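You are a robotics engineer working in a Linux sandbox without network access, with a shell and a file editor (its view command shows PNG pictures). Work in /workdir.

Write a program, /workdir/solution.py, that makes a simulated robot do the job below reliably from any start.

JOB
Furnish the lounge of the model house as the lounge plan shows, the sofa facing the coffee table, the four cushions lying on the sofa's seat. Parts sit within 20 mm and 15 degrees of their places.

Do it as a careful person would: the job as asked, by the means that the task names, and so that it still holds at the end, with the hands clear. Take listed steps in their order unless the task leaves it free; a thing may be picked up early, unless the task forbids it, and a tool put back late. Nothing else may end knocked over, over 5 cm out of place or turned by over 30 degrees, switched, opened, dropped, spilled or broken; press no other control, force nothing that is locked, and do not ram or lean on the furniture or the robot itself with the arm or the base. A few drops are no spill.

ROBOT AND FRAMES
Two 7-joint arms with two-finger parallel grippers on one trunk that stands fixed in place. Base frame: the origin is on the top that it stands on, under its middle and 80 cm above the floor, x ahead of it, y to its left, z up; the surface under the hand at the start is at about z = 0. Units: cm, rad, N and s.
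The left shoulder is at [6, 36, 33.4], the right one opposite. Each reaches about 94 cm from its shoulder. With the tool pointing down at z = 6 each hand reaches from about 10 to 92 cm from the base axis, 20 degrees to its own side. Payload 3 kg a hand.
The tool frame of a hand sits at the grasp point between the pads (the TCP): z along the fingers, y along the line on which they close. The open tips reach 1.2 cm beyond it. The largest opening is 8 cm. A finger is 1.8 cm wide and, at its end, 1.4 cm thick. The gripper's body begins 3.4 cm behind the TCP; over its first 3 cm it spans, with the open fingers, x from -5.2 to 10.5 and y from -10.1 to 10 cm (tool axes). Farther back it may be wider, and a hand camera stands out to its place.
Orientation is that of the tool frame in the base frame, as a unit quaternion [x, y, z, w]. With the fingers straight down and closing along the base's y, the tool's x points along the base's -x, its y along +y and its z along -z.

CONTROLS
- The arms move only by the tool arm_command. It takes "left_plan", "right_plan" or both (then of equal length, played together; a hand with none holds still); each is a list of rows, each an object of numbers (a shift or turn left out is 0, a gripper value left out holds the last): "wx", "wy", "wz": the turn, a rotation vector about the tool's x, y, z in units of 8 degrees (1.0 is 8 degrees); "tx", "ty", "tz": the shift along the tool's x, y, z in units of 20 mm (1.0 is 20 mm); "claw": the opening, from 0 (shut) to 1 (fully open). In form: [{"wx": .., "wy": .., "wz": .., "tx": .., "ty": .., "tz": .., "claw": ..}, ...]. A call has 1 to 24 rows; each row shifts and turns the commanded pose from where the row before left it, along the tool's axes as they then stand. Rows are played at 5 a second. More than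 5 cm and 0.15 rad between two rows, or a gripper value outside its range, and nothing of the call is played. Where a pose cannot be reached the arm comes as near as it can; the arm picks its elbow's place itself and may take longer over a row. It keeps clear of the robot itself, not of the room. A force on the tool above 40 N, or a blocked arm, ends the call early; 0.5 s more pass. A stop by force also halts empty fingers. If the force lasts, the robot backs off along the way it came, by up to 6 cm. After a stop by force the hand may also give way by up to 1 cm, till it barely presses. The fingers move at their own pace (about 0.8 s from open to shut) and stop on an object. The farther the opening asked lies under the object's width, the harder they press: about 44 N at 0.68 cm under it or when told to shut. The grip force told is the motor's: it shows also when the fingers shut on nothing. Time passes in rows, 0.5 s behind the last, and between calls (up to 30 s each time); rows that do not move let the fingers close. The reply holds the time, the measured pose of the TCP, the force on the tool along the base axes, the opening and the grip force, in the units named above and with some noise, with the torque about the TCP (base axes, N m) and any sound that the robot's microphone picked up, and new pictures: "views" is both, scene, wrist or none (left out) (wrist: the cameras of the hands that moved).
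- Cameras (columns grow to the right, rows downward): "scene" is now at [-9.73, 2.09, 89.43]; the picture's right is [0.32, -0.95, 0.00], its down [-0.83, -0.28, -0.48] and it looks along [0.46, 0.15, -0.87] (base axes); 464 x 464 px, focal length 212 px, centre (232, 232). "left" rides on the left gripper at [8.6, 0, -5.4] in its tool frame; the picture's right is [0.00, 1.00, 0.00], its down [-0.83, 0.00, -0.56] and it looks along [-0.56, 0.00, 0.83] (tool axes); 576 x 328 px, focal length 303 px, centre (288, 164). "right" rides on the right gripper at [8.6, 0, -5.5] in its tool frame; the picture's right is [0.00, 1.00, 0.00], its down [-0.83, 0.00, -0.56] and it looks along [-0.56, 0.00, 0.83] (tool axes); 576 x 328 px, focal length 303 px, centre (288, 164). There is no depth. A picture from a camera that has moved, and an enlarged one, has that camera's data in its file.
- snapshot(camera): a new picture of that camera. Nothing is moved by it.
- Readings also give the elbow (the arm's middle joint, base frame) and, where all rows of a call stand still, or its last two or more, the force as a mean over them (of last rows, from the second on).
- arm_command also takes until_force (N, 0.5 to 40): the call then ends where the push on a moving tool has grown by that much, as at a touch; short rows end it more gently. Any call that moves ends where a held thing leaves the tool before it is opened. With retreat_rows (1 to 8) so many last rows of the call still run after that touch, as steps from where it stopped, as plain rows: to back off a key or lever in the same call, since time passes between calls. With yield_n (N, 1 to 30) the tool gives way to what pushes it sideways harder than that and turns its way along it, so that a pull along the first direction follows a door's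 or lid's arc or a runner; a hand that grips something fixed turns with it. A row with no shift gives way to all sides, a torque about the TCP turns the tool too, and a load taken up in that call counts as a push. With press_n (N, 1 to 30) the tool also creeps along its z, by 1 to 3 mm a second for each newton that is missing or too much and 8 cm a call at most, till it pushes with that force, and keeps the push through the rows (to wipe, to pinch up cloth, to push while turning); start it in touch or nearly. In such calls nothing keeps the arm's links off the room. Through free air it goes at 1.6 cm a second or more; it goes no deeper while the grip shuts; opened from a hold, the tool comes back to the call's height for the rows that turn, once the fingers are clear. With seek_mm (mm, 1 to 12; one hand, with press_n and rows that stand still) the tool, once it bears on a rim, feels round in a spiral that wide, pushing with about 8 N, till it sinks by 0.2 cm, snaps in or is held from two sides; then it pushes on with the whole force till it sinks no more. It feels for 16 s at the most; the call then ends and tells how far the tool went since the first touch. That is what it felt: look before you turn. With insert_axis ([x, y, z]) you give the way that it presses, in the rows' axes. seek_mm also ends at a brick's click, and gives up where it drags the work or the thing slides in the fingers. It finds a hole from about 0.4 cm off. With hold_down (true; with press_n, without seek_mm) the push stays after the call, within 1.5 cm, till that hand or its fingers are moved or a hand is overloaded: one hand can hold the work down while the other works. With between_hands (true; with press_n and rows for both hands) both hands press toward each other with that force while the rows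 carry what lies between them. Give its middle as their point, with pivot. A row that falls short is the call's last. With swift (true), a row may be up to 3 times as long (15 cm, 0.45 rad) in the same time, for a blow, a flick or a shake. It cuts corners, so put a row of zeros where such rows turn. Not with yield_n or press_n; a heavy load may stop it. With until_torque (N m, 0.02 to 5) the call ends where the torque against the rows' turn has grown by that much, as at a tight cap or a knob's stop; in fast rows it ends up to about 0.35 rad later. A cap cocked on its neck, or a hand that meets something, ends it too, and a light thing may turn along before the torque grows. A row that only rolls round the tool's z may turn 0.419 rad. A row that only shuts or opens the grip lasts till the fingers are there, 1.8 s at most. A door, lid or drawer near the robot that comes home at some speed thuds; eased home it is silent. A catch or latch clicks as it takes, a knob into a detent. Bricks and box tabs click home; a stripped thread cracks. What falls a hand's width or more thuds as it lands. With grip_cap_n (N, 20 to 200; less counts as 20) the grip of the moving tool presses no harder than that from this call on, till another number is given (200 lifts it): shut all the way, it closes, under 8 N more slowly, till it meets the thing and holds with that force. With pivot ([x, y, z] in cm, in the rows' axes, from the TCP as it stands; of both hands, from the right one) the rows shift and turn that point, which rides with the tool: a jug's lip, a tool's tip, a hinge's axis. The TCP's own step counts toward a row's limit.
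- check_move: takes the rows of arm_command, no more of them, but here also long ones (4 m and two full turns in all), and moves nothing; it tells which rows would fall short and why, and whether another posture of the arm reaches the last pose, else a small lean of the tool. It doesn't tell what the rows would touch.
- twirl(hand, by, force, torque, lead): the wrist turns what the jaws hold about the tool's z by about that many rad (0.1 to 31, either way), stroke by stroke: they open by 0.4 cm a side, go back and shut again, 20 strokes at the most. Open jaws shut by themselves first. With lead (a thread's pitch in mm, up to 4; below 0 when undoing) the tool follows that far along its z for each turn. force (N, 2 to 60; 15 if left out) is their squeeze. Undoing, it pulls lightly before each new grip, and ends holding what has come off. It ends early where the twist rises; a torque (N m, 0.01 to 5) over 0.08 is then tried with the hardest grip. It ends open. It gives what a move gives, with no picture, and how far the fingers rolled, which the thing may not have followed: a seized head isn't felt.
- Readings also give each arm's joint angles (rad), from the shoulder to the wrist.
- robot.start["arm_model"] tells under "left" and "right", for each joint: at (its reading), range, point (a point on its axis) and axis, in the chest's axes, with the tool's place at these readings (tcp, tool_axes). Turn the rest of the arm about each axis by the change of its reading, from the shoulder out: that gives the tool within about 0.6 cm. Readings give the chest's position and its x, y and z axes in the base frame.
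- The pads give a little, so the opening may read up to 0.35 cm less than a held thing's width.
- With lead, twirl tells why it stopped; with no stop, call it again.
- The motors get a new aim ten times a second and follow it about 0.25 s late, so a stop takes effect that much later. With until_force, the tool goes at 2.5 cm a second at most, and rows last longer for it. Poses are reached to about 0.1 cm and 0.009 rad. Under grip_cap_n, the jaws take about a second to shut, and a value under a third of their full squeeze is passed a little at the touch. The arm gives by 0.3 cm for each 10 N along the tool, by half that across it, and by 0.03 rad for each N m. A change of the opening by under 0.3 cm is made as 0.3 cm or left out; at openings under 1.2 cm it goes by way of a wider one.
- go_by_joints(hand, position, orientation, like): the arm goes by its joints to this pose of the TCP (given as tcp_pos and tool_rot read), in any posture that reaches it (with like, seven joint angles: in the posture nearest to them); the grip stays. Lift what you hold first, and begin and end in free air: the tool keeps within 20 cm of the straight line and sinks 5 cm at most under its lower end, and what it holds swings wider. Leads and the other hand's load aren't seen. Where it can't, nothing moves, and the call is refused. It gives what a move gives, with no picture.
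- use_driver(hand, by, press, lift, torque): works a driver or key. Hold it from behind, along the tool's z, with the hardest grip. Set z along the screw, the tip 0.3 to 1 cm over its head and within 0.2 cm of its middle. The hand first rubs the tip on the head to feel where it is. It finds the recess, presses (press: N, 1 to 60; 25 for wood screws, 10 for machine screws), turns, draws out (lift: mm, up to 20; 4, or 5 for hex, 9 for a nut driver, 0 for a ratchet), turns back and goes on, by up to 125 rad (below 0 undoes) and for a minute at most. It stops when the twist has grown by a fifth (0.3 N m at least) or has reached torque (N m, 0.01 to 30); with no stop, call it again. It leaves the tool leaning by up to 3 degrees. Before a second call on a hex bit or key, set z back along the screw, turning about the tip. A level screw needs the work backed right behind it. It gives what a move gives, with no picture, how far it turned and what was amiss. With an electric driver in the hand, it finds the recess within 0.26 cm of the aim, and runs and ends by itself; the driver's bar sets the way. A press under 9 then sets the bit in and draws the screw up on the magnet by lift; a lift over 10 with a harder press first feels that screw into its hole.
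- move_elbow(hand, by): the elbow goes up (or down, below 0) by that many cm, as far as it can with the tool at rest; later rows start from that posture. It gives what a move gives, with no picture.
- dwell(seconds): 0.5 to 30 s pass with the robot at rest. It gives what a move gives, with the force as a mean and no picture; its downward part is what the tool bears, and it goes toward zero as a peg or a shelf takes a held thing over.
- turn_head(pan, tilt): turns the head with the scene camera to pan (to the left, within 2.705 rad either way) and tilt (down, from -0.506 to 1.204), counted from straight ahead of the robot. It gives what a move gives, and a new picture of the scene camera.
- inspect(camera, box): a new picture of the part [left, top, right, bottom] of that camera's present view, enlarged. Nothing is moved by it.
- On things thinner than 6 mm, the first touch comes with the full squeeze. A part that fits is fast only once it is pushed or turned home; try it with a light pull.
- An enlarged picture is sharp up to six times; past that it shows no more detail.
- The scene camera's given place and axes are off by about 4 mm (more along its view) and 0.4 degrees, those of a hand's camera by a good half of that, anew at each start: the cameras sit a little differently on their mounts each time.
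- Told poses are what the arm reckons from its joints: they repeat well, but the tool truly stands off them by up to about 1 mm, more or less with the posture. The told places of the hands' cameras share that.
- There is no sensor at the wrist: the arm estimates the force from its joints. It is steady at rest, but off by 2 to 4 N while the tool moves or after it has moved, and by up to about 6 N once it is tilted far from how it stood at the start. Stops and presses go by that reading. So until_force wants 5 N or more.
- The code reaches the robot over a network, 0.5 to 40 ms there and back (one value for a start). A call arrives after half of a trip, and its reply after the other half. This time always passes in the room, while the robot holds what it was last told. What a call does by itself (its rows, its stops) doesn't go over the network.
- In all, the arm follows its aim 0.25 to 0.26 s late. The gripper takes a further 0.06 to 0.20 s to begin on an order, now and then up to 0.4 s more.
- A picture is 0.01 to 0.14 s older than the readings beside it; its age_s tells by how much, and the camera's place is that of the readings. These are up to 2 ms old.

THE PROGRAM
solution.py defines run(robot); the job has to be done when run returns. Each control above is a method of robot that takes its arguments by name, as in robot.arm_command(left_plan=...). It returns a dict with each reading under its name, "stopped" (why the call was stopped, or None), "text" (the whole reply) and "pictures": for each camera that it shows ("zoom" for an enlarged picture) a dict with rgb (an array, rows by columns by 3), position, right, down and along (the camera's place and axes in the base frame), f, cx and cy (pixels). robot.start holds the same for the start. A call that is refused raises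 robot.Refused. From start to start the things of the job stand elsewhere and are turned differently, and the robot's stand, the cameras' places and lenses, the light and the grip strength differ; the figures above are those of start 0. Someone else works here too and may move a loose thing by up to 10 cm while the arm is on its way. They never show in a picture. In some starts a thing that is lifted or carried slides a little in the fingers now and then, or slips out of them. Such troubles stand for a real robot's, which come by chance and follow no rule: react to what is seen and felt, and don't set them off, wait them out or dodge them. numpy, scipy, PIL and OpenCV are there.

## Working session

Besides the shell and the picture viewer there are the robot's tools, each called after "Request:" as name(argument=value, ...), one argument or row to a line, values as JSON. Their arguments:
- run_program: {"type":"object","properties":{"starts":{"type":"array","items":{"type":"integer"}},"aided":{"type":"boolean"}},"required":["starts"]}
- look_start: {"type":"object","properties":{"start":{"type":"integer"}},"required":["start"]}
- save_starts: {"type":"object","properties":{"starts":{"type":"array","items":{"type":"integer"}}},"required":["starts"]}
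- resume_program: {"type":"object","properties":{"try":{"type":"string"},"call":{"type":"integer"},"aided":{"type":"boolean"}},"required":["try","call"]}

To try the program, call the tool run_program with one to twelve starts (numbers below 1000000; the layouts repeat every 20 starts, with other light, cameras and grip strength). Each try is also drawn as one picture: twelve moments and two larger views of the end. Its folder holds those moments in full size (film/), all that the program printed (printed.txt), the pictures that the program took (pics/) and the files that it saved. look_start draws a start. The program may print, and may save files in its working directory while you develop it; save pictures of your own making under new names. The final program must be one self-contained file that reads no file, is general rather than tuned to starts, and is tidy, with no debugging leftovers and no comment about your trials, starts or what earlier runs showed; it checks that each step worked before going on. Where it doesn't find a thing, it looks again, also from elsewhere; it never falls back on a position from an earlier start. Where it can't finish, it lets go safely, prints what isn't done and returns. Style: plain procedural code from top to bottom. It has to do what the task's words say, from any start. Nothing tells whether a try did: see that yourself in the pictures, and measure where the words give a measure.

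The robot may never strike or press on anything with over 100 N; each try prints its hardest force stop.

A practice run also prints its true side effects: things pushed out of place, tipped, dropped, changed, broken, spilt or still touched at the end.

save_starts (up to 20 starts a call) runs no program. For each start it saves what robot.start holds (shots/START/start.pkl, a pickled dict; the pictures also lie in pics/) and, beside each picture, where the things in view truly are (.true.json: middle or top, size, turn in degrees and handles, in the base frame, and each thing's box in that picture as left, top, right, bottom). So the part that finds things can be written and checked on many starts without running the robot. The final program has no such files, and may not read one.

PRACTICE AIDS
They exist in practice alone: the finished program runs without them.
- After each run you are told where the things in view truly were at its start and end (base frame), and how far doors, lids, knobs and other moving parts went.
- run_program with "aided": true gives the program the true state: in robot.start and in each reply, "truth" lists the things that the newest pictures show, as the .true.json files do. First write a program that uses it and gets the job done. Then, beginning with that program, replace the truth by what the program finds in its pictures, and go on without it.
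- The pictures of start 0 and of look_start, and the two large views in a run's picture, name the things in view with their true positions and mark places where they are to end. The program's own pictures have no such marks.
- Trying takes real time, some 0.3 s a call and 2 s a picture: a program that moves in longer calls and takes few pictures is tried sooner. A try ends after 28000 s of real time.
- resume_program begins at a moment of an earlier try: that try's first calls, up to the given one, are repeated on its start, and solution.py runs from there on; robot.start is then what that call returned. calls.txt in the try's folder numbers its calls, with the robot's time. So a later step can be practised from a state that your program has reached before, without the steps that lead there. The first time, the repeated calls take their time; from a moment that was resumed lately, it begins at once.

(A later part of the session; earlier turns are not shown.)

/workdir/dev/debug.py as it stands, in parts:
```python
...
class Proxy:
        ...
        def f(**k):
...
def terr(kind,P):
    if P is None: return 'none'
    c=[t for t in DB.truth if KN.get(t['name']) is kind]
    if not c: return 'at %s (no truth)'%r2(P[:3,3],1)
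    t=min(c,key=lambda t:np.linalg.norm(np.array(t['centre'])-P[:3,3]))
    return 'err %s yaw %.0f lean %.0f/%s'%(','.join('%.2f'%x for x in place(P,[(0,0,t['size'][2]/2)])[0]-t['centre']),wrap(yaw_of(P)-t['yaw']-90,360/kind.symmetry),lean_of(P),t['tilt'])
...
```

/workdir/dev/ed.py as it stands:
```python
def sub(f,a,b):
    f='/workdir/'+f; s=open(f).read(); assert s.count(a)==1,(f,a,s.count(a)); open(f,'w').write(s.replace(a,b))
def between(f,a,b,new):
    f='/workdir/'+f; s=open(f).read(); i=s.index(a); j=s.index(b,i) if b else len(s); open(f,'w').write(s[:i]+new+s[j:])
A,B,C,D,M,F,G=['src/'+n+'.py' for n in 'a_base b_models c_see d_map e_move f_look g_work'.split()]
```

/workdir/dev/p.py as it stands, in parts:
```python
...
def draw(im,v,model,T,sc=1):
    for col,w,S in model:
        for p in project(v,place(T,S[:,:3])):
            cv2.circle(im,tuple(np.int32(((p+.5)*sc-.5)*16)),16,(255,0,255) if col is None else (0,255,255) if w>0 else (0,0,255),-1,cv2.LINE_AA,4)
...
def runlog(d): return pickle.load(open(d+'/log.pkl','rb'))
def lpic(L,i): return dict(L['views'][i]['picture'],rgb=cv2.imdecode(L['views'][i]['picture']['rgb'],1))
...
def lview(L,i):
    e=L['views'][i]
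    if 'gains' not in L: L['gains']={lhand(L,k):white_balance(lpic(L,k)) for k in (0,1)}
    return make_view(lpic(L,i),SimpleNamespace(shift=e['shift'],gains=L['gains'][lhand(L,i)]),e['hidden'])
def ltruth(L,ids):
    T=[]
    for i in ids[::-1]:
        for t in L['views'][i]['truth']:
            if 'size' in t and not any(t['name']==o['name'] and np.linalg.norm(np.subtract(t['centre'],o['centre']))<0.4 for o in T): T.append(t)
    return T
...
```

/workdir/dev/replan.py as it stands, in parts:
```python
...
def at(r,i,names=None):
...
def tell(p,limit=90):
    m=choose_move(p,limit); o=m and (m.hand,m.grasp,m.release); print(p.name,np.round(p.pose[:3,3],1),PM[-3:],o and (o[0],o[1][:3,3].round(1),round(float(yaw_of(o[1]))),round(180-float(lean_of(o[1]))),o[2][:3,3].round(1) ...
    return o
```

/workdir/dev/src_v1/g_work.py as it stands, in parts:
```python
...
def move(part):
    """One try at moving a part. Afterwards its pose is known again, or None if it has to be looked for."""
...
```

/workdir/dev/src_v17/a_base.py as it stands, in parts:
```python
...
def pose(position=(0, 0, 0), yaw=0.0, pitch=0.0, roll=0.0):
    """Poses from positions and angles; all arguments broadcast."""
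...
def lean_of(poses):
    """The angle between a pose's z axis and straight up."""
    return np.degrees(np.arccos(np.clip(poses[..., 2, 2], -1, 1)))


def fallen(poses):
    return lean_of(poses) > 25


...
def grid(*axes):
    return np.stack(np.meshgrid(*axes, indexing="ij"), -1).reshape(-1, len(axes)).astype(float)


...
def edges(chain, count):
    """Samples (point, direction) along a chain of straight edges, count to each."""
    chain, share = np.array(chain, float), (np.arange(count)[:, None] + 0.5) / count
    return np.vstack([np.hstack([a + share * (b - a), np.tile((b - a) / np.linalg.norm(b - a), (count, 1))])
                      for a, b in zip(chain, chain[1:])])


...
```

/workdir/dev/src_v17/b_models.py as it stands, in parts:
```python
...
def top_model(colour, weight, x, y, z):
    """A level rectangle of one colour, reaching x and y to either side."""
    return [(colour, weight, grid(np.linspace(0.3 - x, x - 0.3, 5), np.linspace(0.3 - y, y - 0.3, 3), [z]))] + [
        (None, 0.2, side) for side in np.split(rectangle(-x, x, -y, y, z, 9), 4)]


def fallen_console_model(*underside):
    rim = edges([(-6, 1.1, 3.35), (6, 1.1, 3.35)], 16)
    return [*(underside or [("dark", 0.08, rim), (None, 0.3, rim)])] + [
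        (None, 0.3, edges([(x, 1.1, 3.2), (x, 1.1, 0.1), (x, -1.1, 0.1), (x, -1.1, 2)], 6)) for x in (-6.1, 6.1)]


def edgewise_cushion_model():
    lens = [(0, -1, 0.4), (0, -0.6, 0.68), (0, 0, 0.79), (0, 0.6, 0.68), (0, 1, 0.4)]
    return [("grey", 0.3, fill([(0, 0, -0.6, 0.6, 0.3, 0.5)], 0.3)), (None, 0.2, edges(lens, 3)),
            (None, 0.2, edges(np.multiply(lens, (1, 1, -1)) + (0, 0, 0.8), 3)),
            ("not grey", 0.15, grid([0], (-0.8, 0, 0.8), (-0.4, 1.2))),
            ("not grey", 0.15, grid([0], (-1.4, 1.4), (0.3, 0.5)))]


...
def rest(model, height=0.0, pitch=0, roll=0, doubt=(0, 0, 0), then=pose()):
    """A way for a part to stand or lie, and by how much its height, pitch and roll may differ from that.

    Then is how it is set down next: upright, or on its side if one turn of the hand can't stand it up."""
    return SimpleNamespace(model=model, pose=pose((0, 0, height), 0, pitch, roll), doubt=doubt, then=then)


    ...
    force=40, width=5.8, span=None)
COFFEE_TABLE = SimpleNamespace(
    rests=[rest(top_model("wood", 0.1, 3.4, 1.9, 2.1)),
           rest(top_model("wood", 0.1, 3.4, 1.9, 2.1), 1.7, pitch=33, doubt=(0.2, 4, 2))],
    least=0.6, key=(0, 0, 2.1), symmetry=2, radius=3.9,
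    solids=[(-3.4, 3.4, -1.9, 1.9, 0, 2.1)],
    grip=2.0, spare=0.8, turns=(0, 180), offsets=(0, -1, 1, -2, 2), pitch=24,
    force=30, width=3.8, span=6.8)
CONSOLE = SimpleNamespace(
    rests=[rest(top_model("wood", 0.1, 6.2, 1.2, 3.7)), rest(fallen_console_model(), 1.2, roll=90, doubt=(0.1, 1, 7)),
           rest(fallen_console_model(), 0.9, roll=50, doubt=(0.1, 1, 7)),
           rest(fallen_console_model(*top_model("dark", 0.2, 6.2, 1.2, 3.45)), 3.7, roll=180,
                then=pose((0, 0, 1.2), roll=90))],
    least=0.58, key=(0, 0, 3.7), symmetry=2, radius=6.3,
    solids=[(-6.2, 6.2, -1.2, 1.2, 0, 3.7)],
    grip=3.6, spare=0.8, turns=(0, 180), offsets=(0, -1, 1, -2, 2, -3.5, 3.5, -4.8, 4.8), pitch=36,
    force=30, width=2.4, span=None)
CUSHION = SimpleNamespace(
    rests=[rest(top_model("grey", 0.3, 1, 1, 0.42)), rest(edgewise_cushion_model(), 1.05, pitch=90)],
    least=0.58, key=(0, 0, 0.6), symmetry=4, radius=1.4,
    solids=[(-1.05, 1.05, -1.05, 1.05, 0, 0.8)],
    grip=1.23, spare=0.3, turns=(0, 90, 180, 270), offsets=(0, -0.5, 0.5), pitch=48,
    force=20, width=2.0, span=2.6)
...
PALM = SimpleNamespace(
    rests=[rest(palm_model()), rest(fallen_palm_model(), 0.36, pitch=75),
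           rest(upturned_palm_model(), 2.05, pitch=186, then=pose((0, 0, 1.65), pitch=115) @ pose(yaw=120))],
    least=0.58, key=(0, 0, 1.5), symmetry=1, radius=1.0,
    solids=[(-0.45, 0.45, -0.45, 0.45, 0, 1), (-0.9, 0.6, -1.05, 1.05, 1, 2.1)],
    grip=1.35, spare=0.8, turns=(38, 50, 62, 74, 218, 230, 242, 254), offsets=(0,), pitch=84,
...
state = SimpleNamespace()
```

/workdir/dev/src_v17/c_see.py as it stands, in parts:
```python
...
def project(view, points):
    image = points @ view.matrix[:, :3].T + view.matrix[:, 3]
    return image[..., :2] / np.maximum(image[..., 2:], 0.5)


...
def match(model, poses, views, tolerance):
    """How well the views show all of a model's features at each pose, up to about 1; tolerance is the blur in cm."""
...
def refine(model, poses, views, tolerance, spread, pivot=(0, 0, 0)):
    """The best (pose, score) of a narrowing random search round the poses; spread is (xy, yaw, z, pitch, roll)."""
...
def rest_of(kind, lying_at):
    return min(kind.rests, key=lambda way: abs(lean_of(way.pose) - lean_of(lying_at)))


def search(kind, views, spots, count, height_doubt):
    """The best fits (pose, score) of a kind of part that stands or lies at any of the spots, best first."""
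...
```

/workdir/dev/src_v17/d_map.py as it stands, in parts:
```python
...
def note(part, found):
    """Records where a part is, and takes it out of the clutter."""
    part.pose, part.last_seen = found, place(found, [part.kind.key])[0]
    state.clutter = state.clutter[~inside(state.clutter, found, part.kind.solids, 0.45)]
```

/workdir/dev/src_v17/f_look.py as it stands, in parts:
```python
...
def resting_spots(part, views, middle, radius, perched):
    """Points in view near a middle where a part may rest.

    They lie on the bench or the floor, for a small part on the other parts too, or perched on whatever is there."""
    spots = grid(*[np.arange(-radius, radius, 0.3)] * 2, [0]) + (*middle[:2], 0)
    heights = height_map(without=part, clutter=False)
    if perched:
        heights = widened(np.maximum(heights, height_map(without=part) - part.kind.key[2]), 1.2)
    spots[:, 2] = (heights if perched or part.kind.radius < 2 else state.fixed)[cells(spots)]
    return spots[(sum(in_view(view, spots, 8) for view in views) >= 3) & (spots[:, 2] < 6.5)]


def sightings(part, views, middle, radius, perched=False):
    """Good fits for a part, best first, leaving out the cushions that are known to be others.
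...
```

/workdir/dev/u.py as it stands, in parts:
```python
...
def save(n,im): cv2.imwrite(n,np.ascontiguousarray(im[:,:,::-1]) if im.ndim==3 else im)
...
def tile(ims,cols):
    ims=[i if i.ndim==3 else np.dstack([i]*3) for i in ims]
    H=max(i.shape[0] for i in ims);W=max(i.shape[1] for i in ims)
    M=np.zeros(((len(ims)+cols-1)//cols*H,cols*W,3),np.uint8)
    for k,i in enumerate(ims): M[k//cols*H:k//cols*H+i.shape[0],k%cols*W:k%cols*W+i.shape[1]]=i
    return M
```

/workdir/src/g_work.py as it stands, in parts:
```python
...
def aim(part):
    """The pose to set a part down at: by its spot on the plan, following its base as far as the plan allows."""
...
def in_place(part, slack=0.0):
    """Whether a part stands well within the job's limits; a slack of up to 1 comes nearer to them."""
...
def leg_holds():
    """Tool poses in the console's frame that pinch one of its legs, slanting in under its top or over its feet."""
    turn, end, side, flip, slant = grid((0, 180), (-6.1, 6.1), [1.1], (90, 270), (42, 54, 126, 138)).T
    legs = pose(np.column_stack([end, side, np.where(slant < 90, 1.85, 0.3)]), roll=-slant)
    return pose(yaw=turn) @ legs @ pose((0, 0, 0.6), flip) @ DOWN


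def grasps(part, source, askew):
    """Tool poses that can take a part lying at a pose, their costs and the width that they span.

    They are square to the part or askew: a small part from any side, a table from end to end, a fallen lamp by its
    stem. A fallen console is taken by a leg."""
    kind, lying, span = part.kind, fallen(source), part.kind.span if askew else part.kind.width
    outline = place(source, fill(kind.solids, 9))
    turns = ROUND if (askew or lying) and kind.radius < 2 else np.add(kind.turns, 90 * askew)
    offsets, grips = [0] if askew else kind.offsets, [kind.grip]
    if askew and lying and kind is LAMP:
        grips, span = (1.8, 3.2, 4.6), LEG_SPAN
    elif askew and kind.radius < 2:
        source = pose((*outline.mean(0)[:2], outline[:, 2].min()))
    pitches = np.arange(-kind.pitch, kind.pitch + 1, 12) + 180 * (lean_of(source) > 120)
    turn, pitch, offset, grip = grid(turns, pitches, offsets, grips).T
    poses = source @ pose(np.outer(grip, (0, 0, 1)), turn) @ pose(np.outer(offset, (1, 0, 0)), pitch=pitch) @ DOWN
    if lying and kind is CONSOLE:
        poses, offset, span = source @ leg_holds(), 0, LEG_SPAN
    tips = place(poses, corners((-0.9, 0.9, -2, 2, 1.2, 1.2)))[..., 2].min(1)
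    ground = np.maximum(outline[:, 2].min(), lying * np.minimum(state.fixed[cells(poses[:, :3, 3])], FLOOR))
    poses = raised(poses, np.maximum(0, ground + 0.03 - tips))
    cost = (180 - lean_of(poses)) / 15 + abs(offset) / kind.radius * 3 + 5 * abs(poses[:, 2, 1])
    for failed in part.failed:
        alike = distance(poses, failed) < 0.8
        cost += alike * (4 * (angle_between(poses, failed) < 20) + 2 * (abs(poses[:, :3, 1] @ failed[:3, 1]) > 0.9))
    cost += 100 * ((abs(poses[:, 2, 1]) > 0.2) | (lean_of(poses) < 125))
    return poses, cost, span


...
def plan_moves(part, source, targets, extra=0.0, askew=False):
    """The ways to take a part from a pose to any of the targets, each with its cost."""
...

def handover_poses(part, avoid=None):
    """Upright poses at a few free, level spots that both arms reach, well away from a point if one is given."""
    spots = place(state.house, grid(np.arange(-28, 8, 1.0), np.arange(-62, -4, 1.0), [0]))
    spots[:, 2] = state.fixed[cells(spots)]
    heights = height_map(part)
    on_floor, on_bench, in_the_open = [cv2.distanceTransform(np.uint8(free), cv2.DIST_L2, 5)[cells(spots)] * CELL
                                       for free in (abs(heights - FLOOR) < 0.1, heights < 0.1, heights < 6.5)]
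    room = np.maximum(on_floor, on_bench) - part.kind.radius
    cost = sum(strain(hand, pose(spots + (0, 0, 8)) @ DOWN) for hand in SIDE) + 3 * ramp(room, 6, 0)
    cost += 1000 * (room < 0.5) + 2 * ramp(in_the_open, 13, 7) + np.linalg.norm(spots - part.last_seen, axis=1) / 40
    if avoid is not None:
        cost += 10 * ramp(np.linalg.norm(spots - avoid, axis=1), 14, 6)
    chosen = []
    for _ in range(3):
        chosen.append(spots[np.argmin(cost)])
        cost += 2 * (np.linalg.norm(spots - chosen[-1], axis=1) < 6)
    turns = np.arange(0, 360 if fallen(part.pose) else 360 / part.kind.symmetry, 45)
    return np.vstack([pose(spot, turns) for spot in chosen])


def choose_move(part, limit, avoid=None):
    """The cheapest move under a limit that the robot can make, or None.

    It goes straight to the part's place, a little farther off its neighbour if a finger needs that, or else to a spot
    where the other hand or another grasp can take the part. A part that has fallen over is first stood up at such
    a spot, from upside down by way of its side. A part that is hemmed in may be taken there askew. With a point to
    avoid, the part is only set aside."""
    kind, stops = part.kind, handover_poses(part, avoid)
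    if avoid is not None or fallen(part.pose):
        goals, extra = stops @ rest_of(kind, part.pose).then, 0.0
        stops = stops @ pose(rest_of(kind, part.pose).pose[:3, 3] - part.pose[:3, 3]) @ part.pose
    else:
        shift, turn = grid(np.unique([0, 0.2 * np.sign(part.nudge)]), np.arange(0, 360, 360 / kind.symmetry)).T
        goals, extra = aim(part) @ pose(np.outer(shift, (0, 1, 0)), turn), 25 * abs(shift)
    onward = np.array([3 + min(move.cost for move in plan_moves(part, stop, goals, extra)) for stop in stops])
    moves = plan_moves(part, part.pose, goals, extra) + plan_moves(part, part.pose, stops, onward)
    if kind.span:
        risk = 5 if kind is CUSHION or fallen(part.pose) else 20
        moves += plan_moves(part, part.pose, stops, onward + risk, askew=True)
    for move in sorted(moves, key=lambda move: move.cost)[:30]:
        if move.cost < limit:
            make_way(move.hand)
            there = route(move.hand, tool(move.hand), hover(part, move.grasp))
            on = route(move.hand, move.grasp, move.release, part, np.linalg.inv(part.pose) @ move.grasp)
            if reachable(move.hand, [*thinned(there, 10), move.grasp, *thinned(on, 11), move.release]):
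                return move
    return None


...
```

View /workdir/v/a.png

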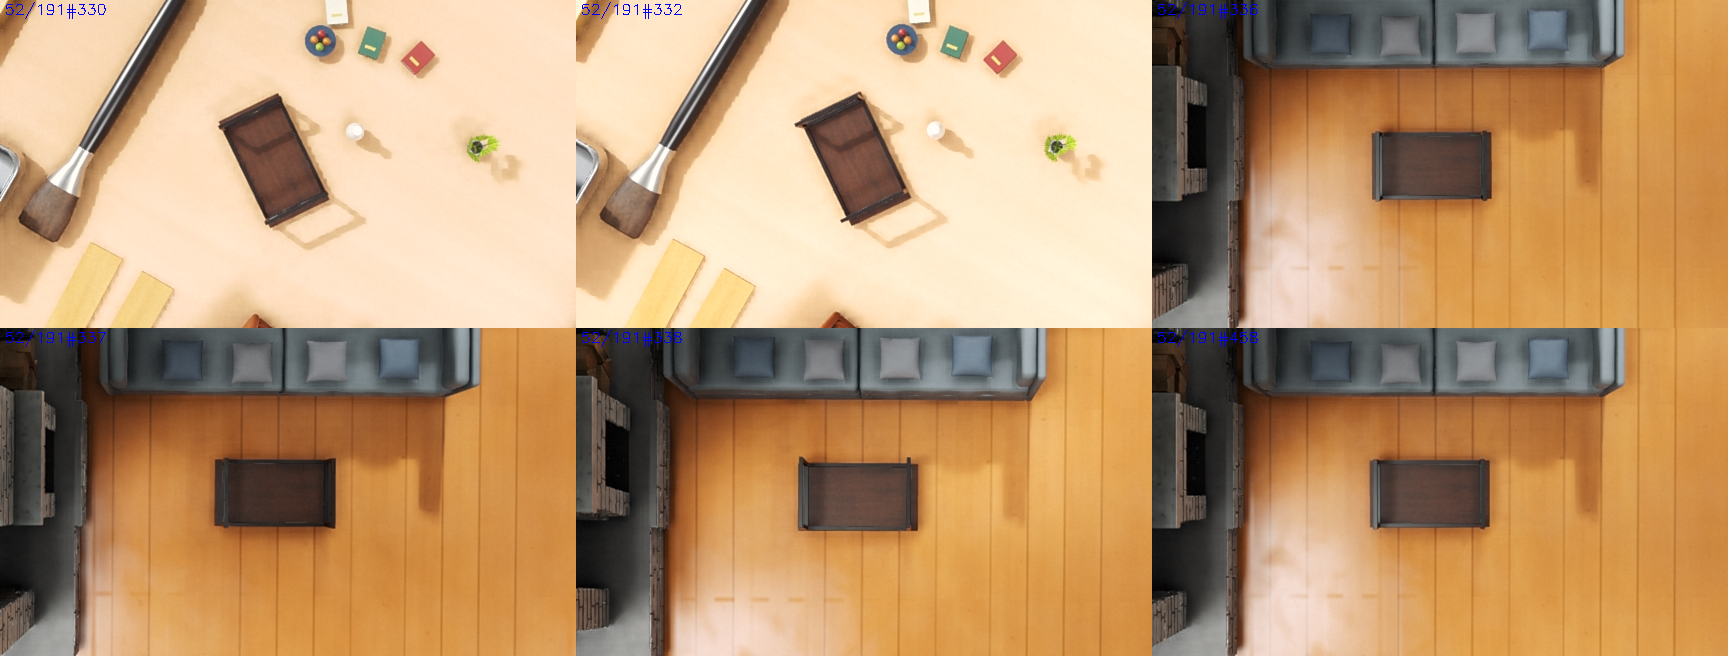

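```bash
cd /workdir && python3 - <<'E'
exec(open('dev/ed.py').read())
between(B,'def fallen_console_model','def edgewise_cushion_model','''def fallen_table_model(x, y, z, *underside):
    """A table with a frame of legs at each end, reaching x and y to either side and z up to its top."""
    rim = edges([(-x, y, z), (x, y, z)], 16)
    return [*(underside or [("dark", 0.08, rim), (None, 0.3, rim)])] + [
        (None, 0.3, edges([(end, y, z - 0.15), (end, y, 0.1), (end, -y, 0.1), (end, -y, 0.6 * z)], 6))
        for end in (-x, x)]


''')
between(B,'COFFEE_TABLE = Simple','CUSHION = Simple','''COFFEE_TABLE = SimpleNamespace(
    rests=[rest(top_model("wood", 0.1, 3.4, 1.9, 2.1)),
           rest(top_model("wood", 0.1, 3.4, 1.9, 2.1), 1.7, pitch=33, doubt=(0.2, 4, 2)),
           rest(fallen_table_model(3.05, 1.8, 1.75), 1.9, roll=90, doubt=(0.1, 1, 7)),
           rest(fallen_table_model(3.05, 1.8, 1.75, *top_model("dark", 0.2, 3.4, 1.9, 1.85)), 2.1, roll=180,
                then=pose((0, 0, 1.9), roll=90))],
    least=0.6, key=(0, 0, 2.1), symmetry=2, radius=3.9,
    solids=[(-3.4, 3.4, -1.9, 1.9, 0, 2.1)],
    grip=2.0, spare=0.8, turns=(0, 180), offsets=(0, -1, 1, -2, 2), pitch=84,
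    force=30, width=3.8, span=6.8)
CONSOLE = SimpleNamespace(
    rests=[rest(top_model("wood", 0.1, 6.2, 1.2, 3.7)),
           rest(fallen_table_model(6.1, 1.1, 3.35), 1.2, roll=90, doubt=(0.1, 1, 7)),
           rest(fallen_table_model(6.1, 1.1, 3.35), 0.9, roll=50, doubt=(0.1, 1, 7)),
           rest(fallen_table_model(6.1, 1.1, 3.35, *top_model("dark", 0.2, 6.2, 1.2, 3.45)), 3.7, roll=180,
                then=pose((0, 0, 1.2), roll=90))],
    least=0.58, key=(0, 0, 3.7), symmetry=2, radius=6.3,
    solids=[(-6.2, 6.2, -1.2, 1.2, 0, 3.7)],
    grip=3.6, spare=0.8, turns=(0, 180), offsets=(0, -1, 1, -2, 2, -3.5, 3.5, -4.8, 4.8), pitch=36,
    force=30, width=2.4, span=None)
''')
sub(F,'perched or part.kind.radius < 2 else','perched or part.kind.radius < 5 else')
sub(F,'for a small part on the other parts too','for a smaller part on the other parts too')
E
cat > dev/q2.py <<'E'
exec(open('dev/replan.py').read())
def t(r,i,name,radius):
    L=at(r,i); p=state.parts[name]; e=[e for e in L['events'] if e[0]=='scan' and e[1] and e[1][0]==i][0]
    V=[lview(L,k) for k in e[1]]; T=ltruth(L,e[1]); p.pose=None; t0=time.time()
    F=search(p.kind,V,resting_spots(p,V,e[2],radius,False),1,0)
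    print(r[5:],i,'zoom %.1f'%e[3],'%.0fs'%(time.time()-t0),' | '.join('%.2f %s'%(s,np.round(terr(p.kind,f,T),1).tolist() if terr(p.kind,f,T) is not None else (f[:3,3].round(1).tolist(),round(float(lean_of(f))))) for f,s in F[:3]))
if __name__=='__main__':
  for r,i,rad in (('052_start191',330,4.5),('052_start191',326,16),('052_start191',336,4.5),('052_start191',340,16),('053_start195',46,4.5),('053_start195',50,16),('053_start183',46,4.5),('053_start183',51,4.5),('053_start183',41,4.5),('053_start195',41,4.5)):
    try: t('runs/'+r,i,'coffee table',rad)
    except IndexError: print(r,i,'no scan')
E
python3 dev/q2.py
```

```text
052_start191 330 zoom 2.0 2s 0.61 ([32.1, -0.2, 2.1], 180) | 0.59 ([31.8, 0.4, 2.4], 114) | 0.52 ([31.7, -0.7, 0.5], 28)
052_start191 326 zoom 1.0 4s 0.71 ([32.0, -0.1, 2.1], 180) | 0.63 ([39.9, 14.6, 1.4], 48) | 0.59 ([32.2, 0.5, 0.0], 0)
052_start191 336 zoom 2.0 2s 0.58 [-0.3, 0.2, 1.0, 0.9, 118.1, 180.0] | 0.57 [0.1, -0.1, -0.0, -0.2, 180.0, 180.0] | 0.53 [-0.7, -0.0, 1.0, -0.3, 32.5, 180.0]
052_start191 340 zoom 1.0 5s 0.67 [8.2, -8.5, 1.3, -88.7, 118.1, 180.0] | 0.65 [0.2, -0.1, 0.1, 0.8, 24.9, 180.0] | 0.62 [-0.2, -0.4, 1.0, 1.1, 114.7, 180.0]
053_start195 46 zoom 2.0 1s 0.38 [-0.6, 7.0, 1.0, 74.6, 37.9, 102.0] | 0.37 [1.4, 7.1, 0.2, 72.1, 0.0, 102.0] | 0.37 [1.4, 7.2, 0.8, 75.2, 26.1, 102.0]
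053_start195 50 zoom 1.0 5s 0.70 [0.0, 0.0, -0.1, -0.3, 98.2, 102.0] | 0.60 [5.1, -2.4, 0.6, 79.4, 36.6, 102.0] | 0.60 [4.3, -3.7, 0.4, -16.1, 39.6, 102.0]
053_start183 46 zoom 2.0 2s 0.85 [-0.0, -0.2, 0.1, 0.5, 0.0, 0.0] | 0.54 [0.2, -0.1, 0.8, 2.5, 22.6, 0.0] | 0.41 [-5.4, -0.9, 1.4, -86.8, 113.2, 0.0]
053_start183 51 zoom 2.0 2s 0.82 [-0.0, -0.1, 0.1, 0.4, 0.0, 0.0] | 0.47 [0.0, -0.1, 1.4, 1.7, 49.8, 0.0] | 0.42 [-4.0, -1.4, 0.7, -89.0, 67.9, 0.0]
053_start183 41 zoom 2.0 1s 0.96 [-0.1, -0.1, -0.1, 0.1, 0.0, 0.0] | 0.74 [-0.3, -0.2, 0.7, 0.3, 12.0, 0.0] | 0.64 [0.1, -0.1, 1.0, -0.6, 19.5, 0.0]
053_start195 41 zoom 2.0 1s 0.97 [0.2, 0.0, -0.0, -0.1, 0.0, 0.0] | 0.69 [-0.0, 0.0, 0.8, 0.1, 11.6, 0.0] | 0.65 [0.3, 0.1, 0.9, 1.3, 19.6, 0.0]
```

```bash
cd /workdir && cat > dev/q3.py <<'E'
exec(open('dev/replan.py').read())
ims=[]
for r,ids,P in (('052_start191',range(336,340),pose((39.2,54.2,1.2))@COFFEE_TABLE.rests[3].pose),('052_start191',range(330,334),None),('053_start195',range(50,54),None)):
    L=runlog('runs/'+r); V=[lview(L,k) for k in ids]; m=COFFEE_TABLE.rests[3 if '191' in r else 2].model
    if P is None:
        seeds=pose((32.1,-.2,0),np.arange(0,360,5))@COFFEE_TABLE.rests[3].pose if '191' in r else pose((42,-13.6,0),np.arange(0,360,5))@pose((0,1.05,0))@COFFEE_TABLE.rests[2].pose
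    else: seeds=P[None]
    P,s=refine(m,seeds,V,.15,(.2,2,0.05,0,0 if '191' in r else 7),(0,0,1))
    print(r,round(s,2),P[:3,3].round(1),[(f[0],round(float(match([f],P[None],V,.05)[0]),2)) for f in m])
    for k,v in list(zip(ids,V))[1:]:
        sc=3 if '191' in r else 6
        im=cv2.resize(lpic(L,k)['rgb'],None,fx=sc,fy=sc,interpolation=cv2.INTER_CUBIC); im=np.uint8(255*(im/255.)**.6); draw(im,v,m,P,sc)
        u,w=np.int32(project(v,P[None,:3,3])[0]*sc); im=np.pad(im,((300,300),(300,300),(0,0))); ims.append(im[w+100:w+500,u+50:u+550])
save('v/a.png',tile(ims,3))
E
python3 dev/q3.py
```

```text
052_start191 0.57 [39.3 54.1  3.3] [('dark', 0.72), (None, 0.82), (None, 0.93), (None, 0.85), (None, 0.94), (None, 0.31), (None, 0.24)]
052_start191 0.62 [32.1 -0.2  2. ] [('dark', 0.75), (None, 0.85), (None, 0.92), (None, 0.8), (None, 1.02), (None, 0.34), (None, 0.32)]
053_start195 0.7 [ 41.7 -12.6   2.1] [('dark', 0.8), (None, 0.77), (None, 0.58), (None, 0.72)]
```

View /workdir/v/a.png

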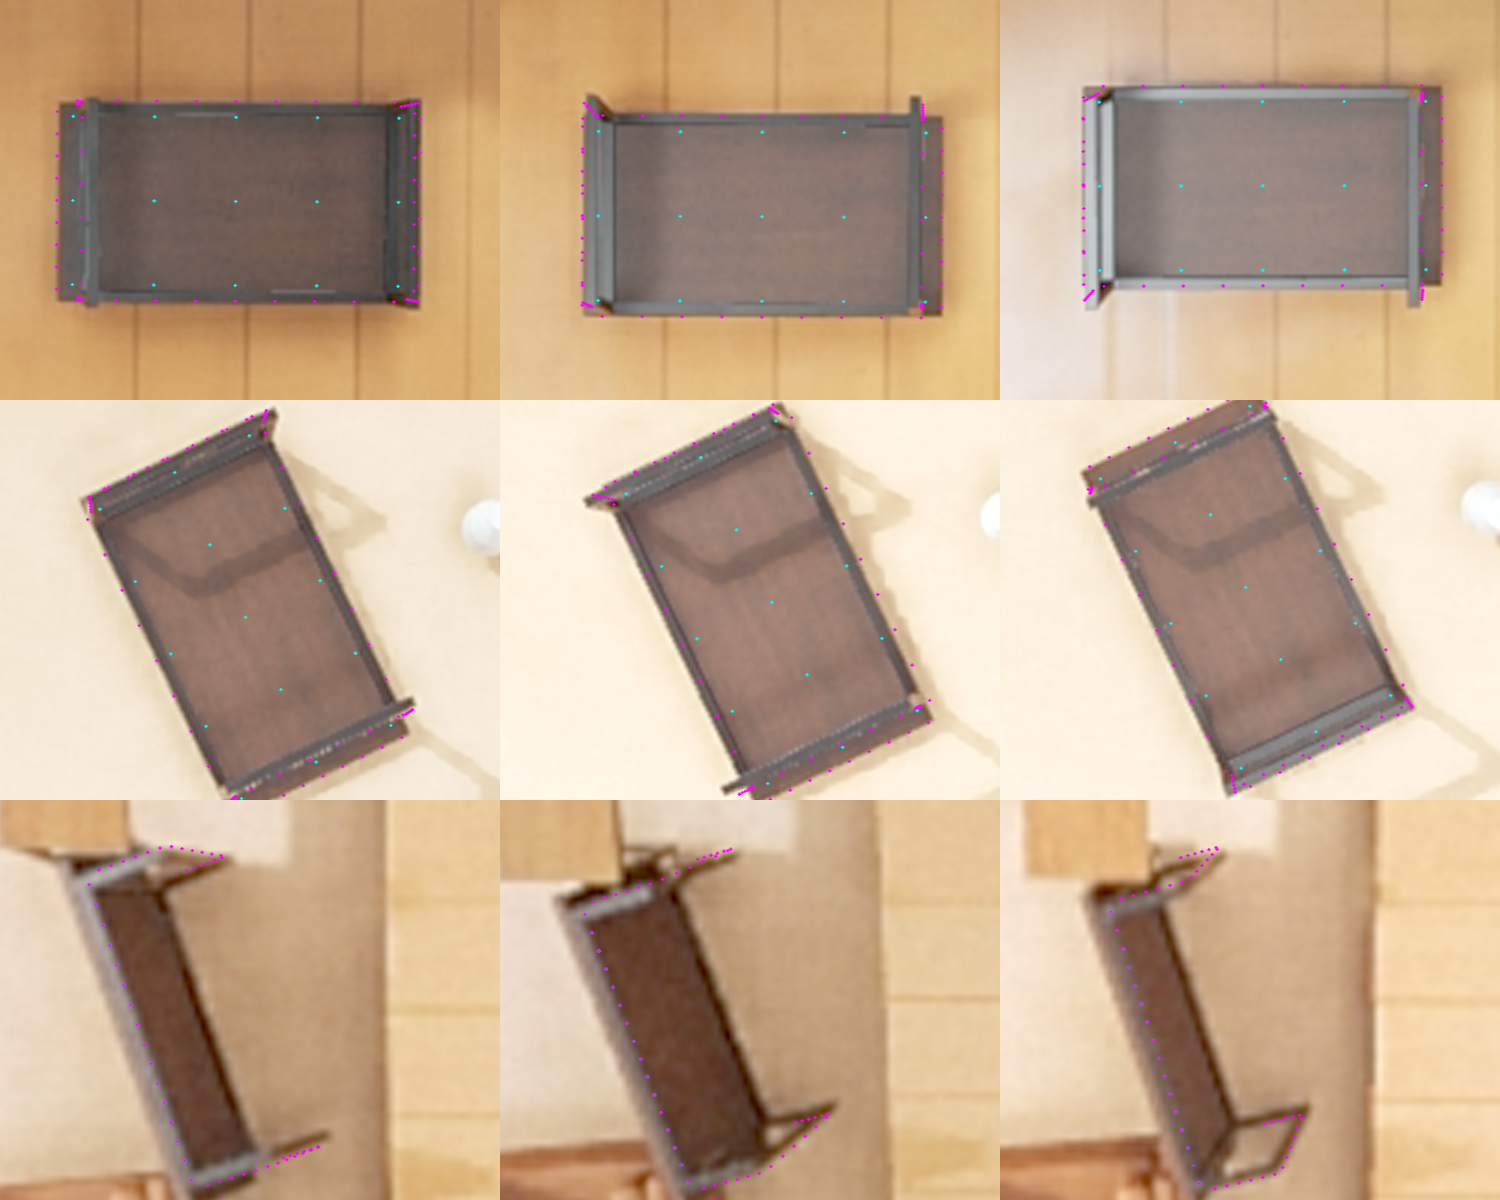

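```bash
cd /workdir && python3 - <<'E'
exec(open('dev/ed.py').read())
sub(B,'''           rest(fallen_table_model(3.05, 1.8, 1.75), 1.9, roll=90, doubt=(0.1, 1, 7)),
           rest(fallen_table_model(3.05, 1.8, 1.75, *top_model("dark", 0.2, 3.4, 1.9, 1.85)), 2.1, roll=180,
                then=pose((0, 0, 1.9), roll=90))],''','''           rest(fallen_table_model(2.95, 1.85, 1.75), 1.9, roll=90, doubt=(0.1, 1, 5)),
           rest(top_model("dark", 0.3, 3.4, 1.9, 1.85), 2.1, roll=180, then=pose((0, 0, 1.9), roll=90))],''')
sub(G,'''    """Tool poses in the console's frame that pinch one of its legs, slanting in under its top or over its feet."""
    turn, end, side, flip, slant = grid((0, 180), (-6.1, 6.1), [1.1], (90, 270), (42, 54, 126, 138)).T
    legs = pose(np.column_stack([end, side, np.where(slant < 90, 1.85, 0.3)]), roll=-slant)''',
'''    """Tool poses in the console's frame that pinch one of its legs, from under its top round to over its feet."""
    turn, end, side, flip, slant = grid((0, 180), (-6.1, 6.1), [1.1], (90, 270), (42, 54, 90, 126, 138, 180)).T
    legs = pose(np.column_stack([end, side, np.where(slant <= 90, 1.85, 0.3)]), roll=-slant)''')
sub(G,'''    stem. A fallen console is taken by a leg."""
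    kind, lying, span = part.kind, fallen(source), part.kind.span if askew else part.kind.width
''','''    stem. An overturned coffee table is always taken from end to end, and a fallen console by a leg."""
    askew = askew or (part.kind is COFFEE_TABLE and lean_of(source) > 60)
    kind, lying, span = part.kind, fallen(source), part.kind.span if askew else part.kind.width
''')
sub(G,'''def handover_poses(part, avoid=None):''','''def onward(part, stops, targets, extra=0.0):
    """What it costs to take a part on from each of the stops to any of the targets."""
    return np.array([3 + min(move.cost for move in plan_moves(part, stop, targets, extra)) for stop in stops])


def handover_poses(part, avoid=None):''')
between(G,'''        goals, extra = stops @ rest_of''','''    for move in sorted(moves''','''        goals = stops @ rest_of(kind, part.pose).then
        extra = onward(part, goals, stops) if fallen(goals[0]) else 0.0
        stops = stops @ pose(rest_of(kind, part.pose).pose[:3, 3] - part.pose[:3, 3]) @ part.pose
    else:
        shift, turn = grid(np.unique([0, 0.2 * np.sign(part.nudge)]), np.arange(0, 360, 360 / kind.symmetry)).T
        goals, extra = aim(part) @ pose(np.outer(shift, (0, 1, 0)), turn), 25 * abs(shift)
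    later = onward(part, stops, goals, extra)
    moves = plan_moves(part, part.pose, goals, extra) + plan_moves(part, part.pose, stops, later)
    if kind.span:
        risk = 20 if kind is PALM and not fallen(part.pose) else 5
        moves += plan_moves(part, part.pose, stops, later + risk, askew=True)
''')
E
sed -n '/^def choose_move/,/^# ---/p' src/g_work.py; python3 dev/q2.py
```

```text
def choose_move(part, limit, avoid=None):
    """The cheapest move under a limit that the robot can make, or None.

    It goes straight to the part's place, a little farther off its neighbour if a finger needs that, or else to a spot
    where the other hand or another grasp can take the part. A part that has fallen over is first stood up at such
    a spot, from upside down by way of its side. A part that is hemmed in may be taken there askew. With a point to
    avoid, the part is only set aside."""
    kind, stops = part.kind, handover_poses(part, avoid)
    if avoid is not None or fallen(part.pose):
        goals = stops @ rest_of(kind, part.pose).then
        extra = onward(part, goals, stops) if fallen(goals[0]) else 0.0
        stops = stops @ pose(rest_of(kind, part.pose).pose[:3, 3] - part.pose[:3, 3]) @ part.pose
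    else:
        shift, turn = grid(np.unique([0, 0.2 * np.sign(part.nudge)]), np.arange(0, 360, 360 / kind.symmetry)).T
        goals, extra = aim(part) @ pose(np.outer(shift, (0, 1, 0)), turn), 25 * abs(shift)
    later = onward(part, stops, goals, extra)
    moves = plan_moves(part, part.pose, goals, extra) + plan_moves(part, part.pose, stops, later)
    if kind.span:
        risk = 20 if kind is PALM and not fallen(part.pose) else 5
        moves += plan_moves(part, part.pose, stops, later + risk, askew=True)
    for move in sorted(moves, key=lambda move: move.cost)[:30]:
        if move.cost < limit:
            make_way(move.hand)
            there = route(move.hand, tool(move.hand), hover(part, move.grasp))
            on = route(move.hand, move.grasp, move.release, part, np.linalg.inv(part.pose) @ move.grasp)
            if reachable(move.hand, [*thinned(there, 10), move.grasp, *thinned(on, 11), move.release]):
                return move
    return None


# ---------------------------------------------------------------- making one move
052_start191 330 zoom 2.0 2s 0.89 ([32.1, -0.2, 2.1], 180) | 0.55 ([31.8, 0.5, 2.6], 113) | 0.52 ([31.7, -0.7, 0.5], 28)
052_start191 326 zoom 1.0 4s 0.76 ([32.0, -0.2, 2.1], 180) | 0.63 ([39.9, 14.6, 1.4], 48) | 0.59 ([32.2, 0.5, 0.0], 0)
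052_start191 336 zoom 2.0 2s 0.84 [0.0, -0.1, -0.0, -0.4, 180.0, 180.0] | 0.57 [-0.1, -0.5, 0.9, -0.1, 110.7, 180.0] | 0.53 [-0.7, -0.0, 1.0, -0.3, 32.5, 180.0]
052_start191 340 zoom 1.0 5s 0.83 [0.0, -0.1, -0.0, -0.1, 180.0, 180.0] | 0.69 [8.4, -8.5, 1.0, 89.3, 108.7, 180.0] | 0.65 [0.2, -0.1, 0.1, 0.8, 24.9, 180.0]
053_start195 46 zoom 2.0 1s 0.38 [-0.6, 7.0, 1.0, 74.6, 37.9, 102.0] | 0.37 [1.4, 7.1, 0.2, 72.1, 0.0, 102.0] | 0.37 [1.4, 7.2, 0.8, 75.2, 26.1, 102.0]
053_start195 50 zoom 1.0 4s 0.69 [-0.1, 0.1, 0.1, -0.8, 97.4, 102.0] | 0.60 [5.1, -2.4, 0.6, 79.4, 36.6, 102.0] | 0.60 [4.3, -3.7, 0.4, -16.1, 39.6, 102.0]
053_start183 46 zoom 2.0 2s 0.85 [-0.0, -0.2, 0.1, 0.5, 0.0, 0.0] | 0.54 [0.2, -0.1, 0.8, 2.5, 22.6, 0.0] | 0.42 [-5.0, -0.7, 0.6, -89.2, 101.9, 0.0]
053_start183 51 zoom 2.0 2s 0.82 [-0.0, -0.1, 0.1, 0.4, 0.0, 0.0] | 0.47 [0.0, -0.1, 1.4, 1.7, 49.8, 0.0] | 0.43 [-4.2, -1.5, 1.0, 89.0, 65.9, 0.0]
053_start183 41 zoom 2.0 1s 0.96 [-0.1, -0.1, -0.1, 0.1, 0.0, 0.0] | 0.74 [-0.3, -0.2, 0.7, 0.3, 12.0, 0.0] | 0.64 [0.1, -0.1, 1.0, -0.6, 19.5, 0.0]
053_start195 41 zoom 2.0 1s 0.97 [0.2, 0.0, -0.0, -0.1, 0.0, 0.0] | 0.69 [-0.0, 0.0, 0.8, 0.1, 11.6, 0.0] | 0.65 [0.3, 0.1, 0.9, 1.3, 19.6, 0.0]
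```

```bash
cd /workdir && cat > dev/q4.py <<'E'
exec(open('dev/replan.py').read())
def chain(r,i,name,radius=4.5):
    L=at('runs/'+r,i); p=state.parts[name]; e=[e for e in L['events'] if e[0]=='scan' and e[1] and e[1][0]<=i][-1]
    V=[lview(L,k) for k in e[1]]; p.pose=None
    F=sightings(p,V,e[2],radius); note(p,F[0][0]); print('==',r,i,'score %.2f'%F[0][1],'lean %.0f'%lean_of(p.pose))
    for _ in range(5):
        t0=time.time(); o=tell(p)
        if o is None: break
        note(p,o[2]@np.linalg.inv(o[1])@p.pose); print('      -> lean %.0f, %.0f s'%(lean_of(p.pose),time.time()-t0))
        if in_place(p): break
for a in sys.argv[1:]:
    r,i,n,*rad=a.split(','); chain(r,int(i),n,*map(float,rad))
E
timeout 560 python3 dev/q4.py 053_start186,109,console 053_start186,94,console,16 053_start195,175,console "053_start195,50,coffee table,16" "052_start191,330,coffee table" "052_start191,336,coffee table" "053_start183,46,coffee table"
```

```text
== 053_start186 109 score 0.70 lean 180
console [46.3 28.5  4.9] [276.9, 276.5, 26.9] ('left', array([42.5, 33.4,  5.2]), 48, 0, array([43. ,  8.8,  4. ]), -42, 0)
      -> lean 180, 11 s
console [38.1  5.   3.7] [25.2, 21.9, 25.4] ('right', array([35.1, -0.5,  3.8]), 138, 42, array([33.7,  0.8,  2.7]), 135, 48)
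      -> lean 90, 11 s
console [38.1  5.   1.2] [14.6, 12.3, 15.8] ('right', array([35.3, -0.8,  2.8]), 135, 36, array([41.3, -0.4,  2.2]), -135, 54)
      -> lean 0, 6 s
console [38.1  5.   0. ] [1.9, 1.9, 5.4] ('left', array([38.1,  5. ,  3.6]), -45, 0, array([44.1, 34.6,  4.8]), 0, 0)
      -> lean 0, 2 s
== 053_start186 94 score 0.70 lean 180
console [37.5  8.4  3.7] [382.1, 282.7, 166.0] None
== 053_start195 175 score 0.71 lean 91
console [44.4  1.7  2.3] [255.4, 254.2, 263.0] None
== 053_start195 50 score 0.64 lean 97
coffee table [ 41.6 -12.5   2.4] [375.4, 277.0, 282.0] None
== 052_start191 330 score 0.84 lean 180
coffee table [32.1 -0.2  2.1] [204.7, 205.3, 210.3] None
== 052_start191 336 score 0.79 lean 180
coffee table [39.2 54.1  3.3] [445.4, 234.7, 239.7] None
== 053_start183 46 score 0.85 lean 0
coffee table [43.9 46.8  3.3] [16.5, 20.6, 11.1] ('left', array([43.9, 46.8,  5.3]), -89, 0, array([43.7, -2.3,  2. ]), -90, 0)
      -> lean 0, 2 s
coffee table [43.7 -2.3  0. ] [2.2, 5.9, 10.7] ('left', array([43.7, -2.3,  2. ]), 0, 0, array([44.1, 53.9,  3.2]), 0, 0)
      -> lean 0, 2 s
```

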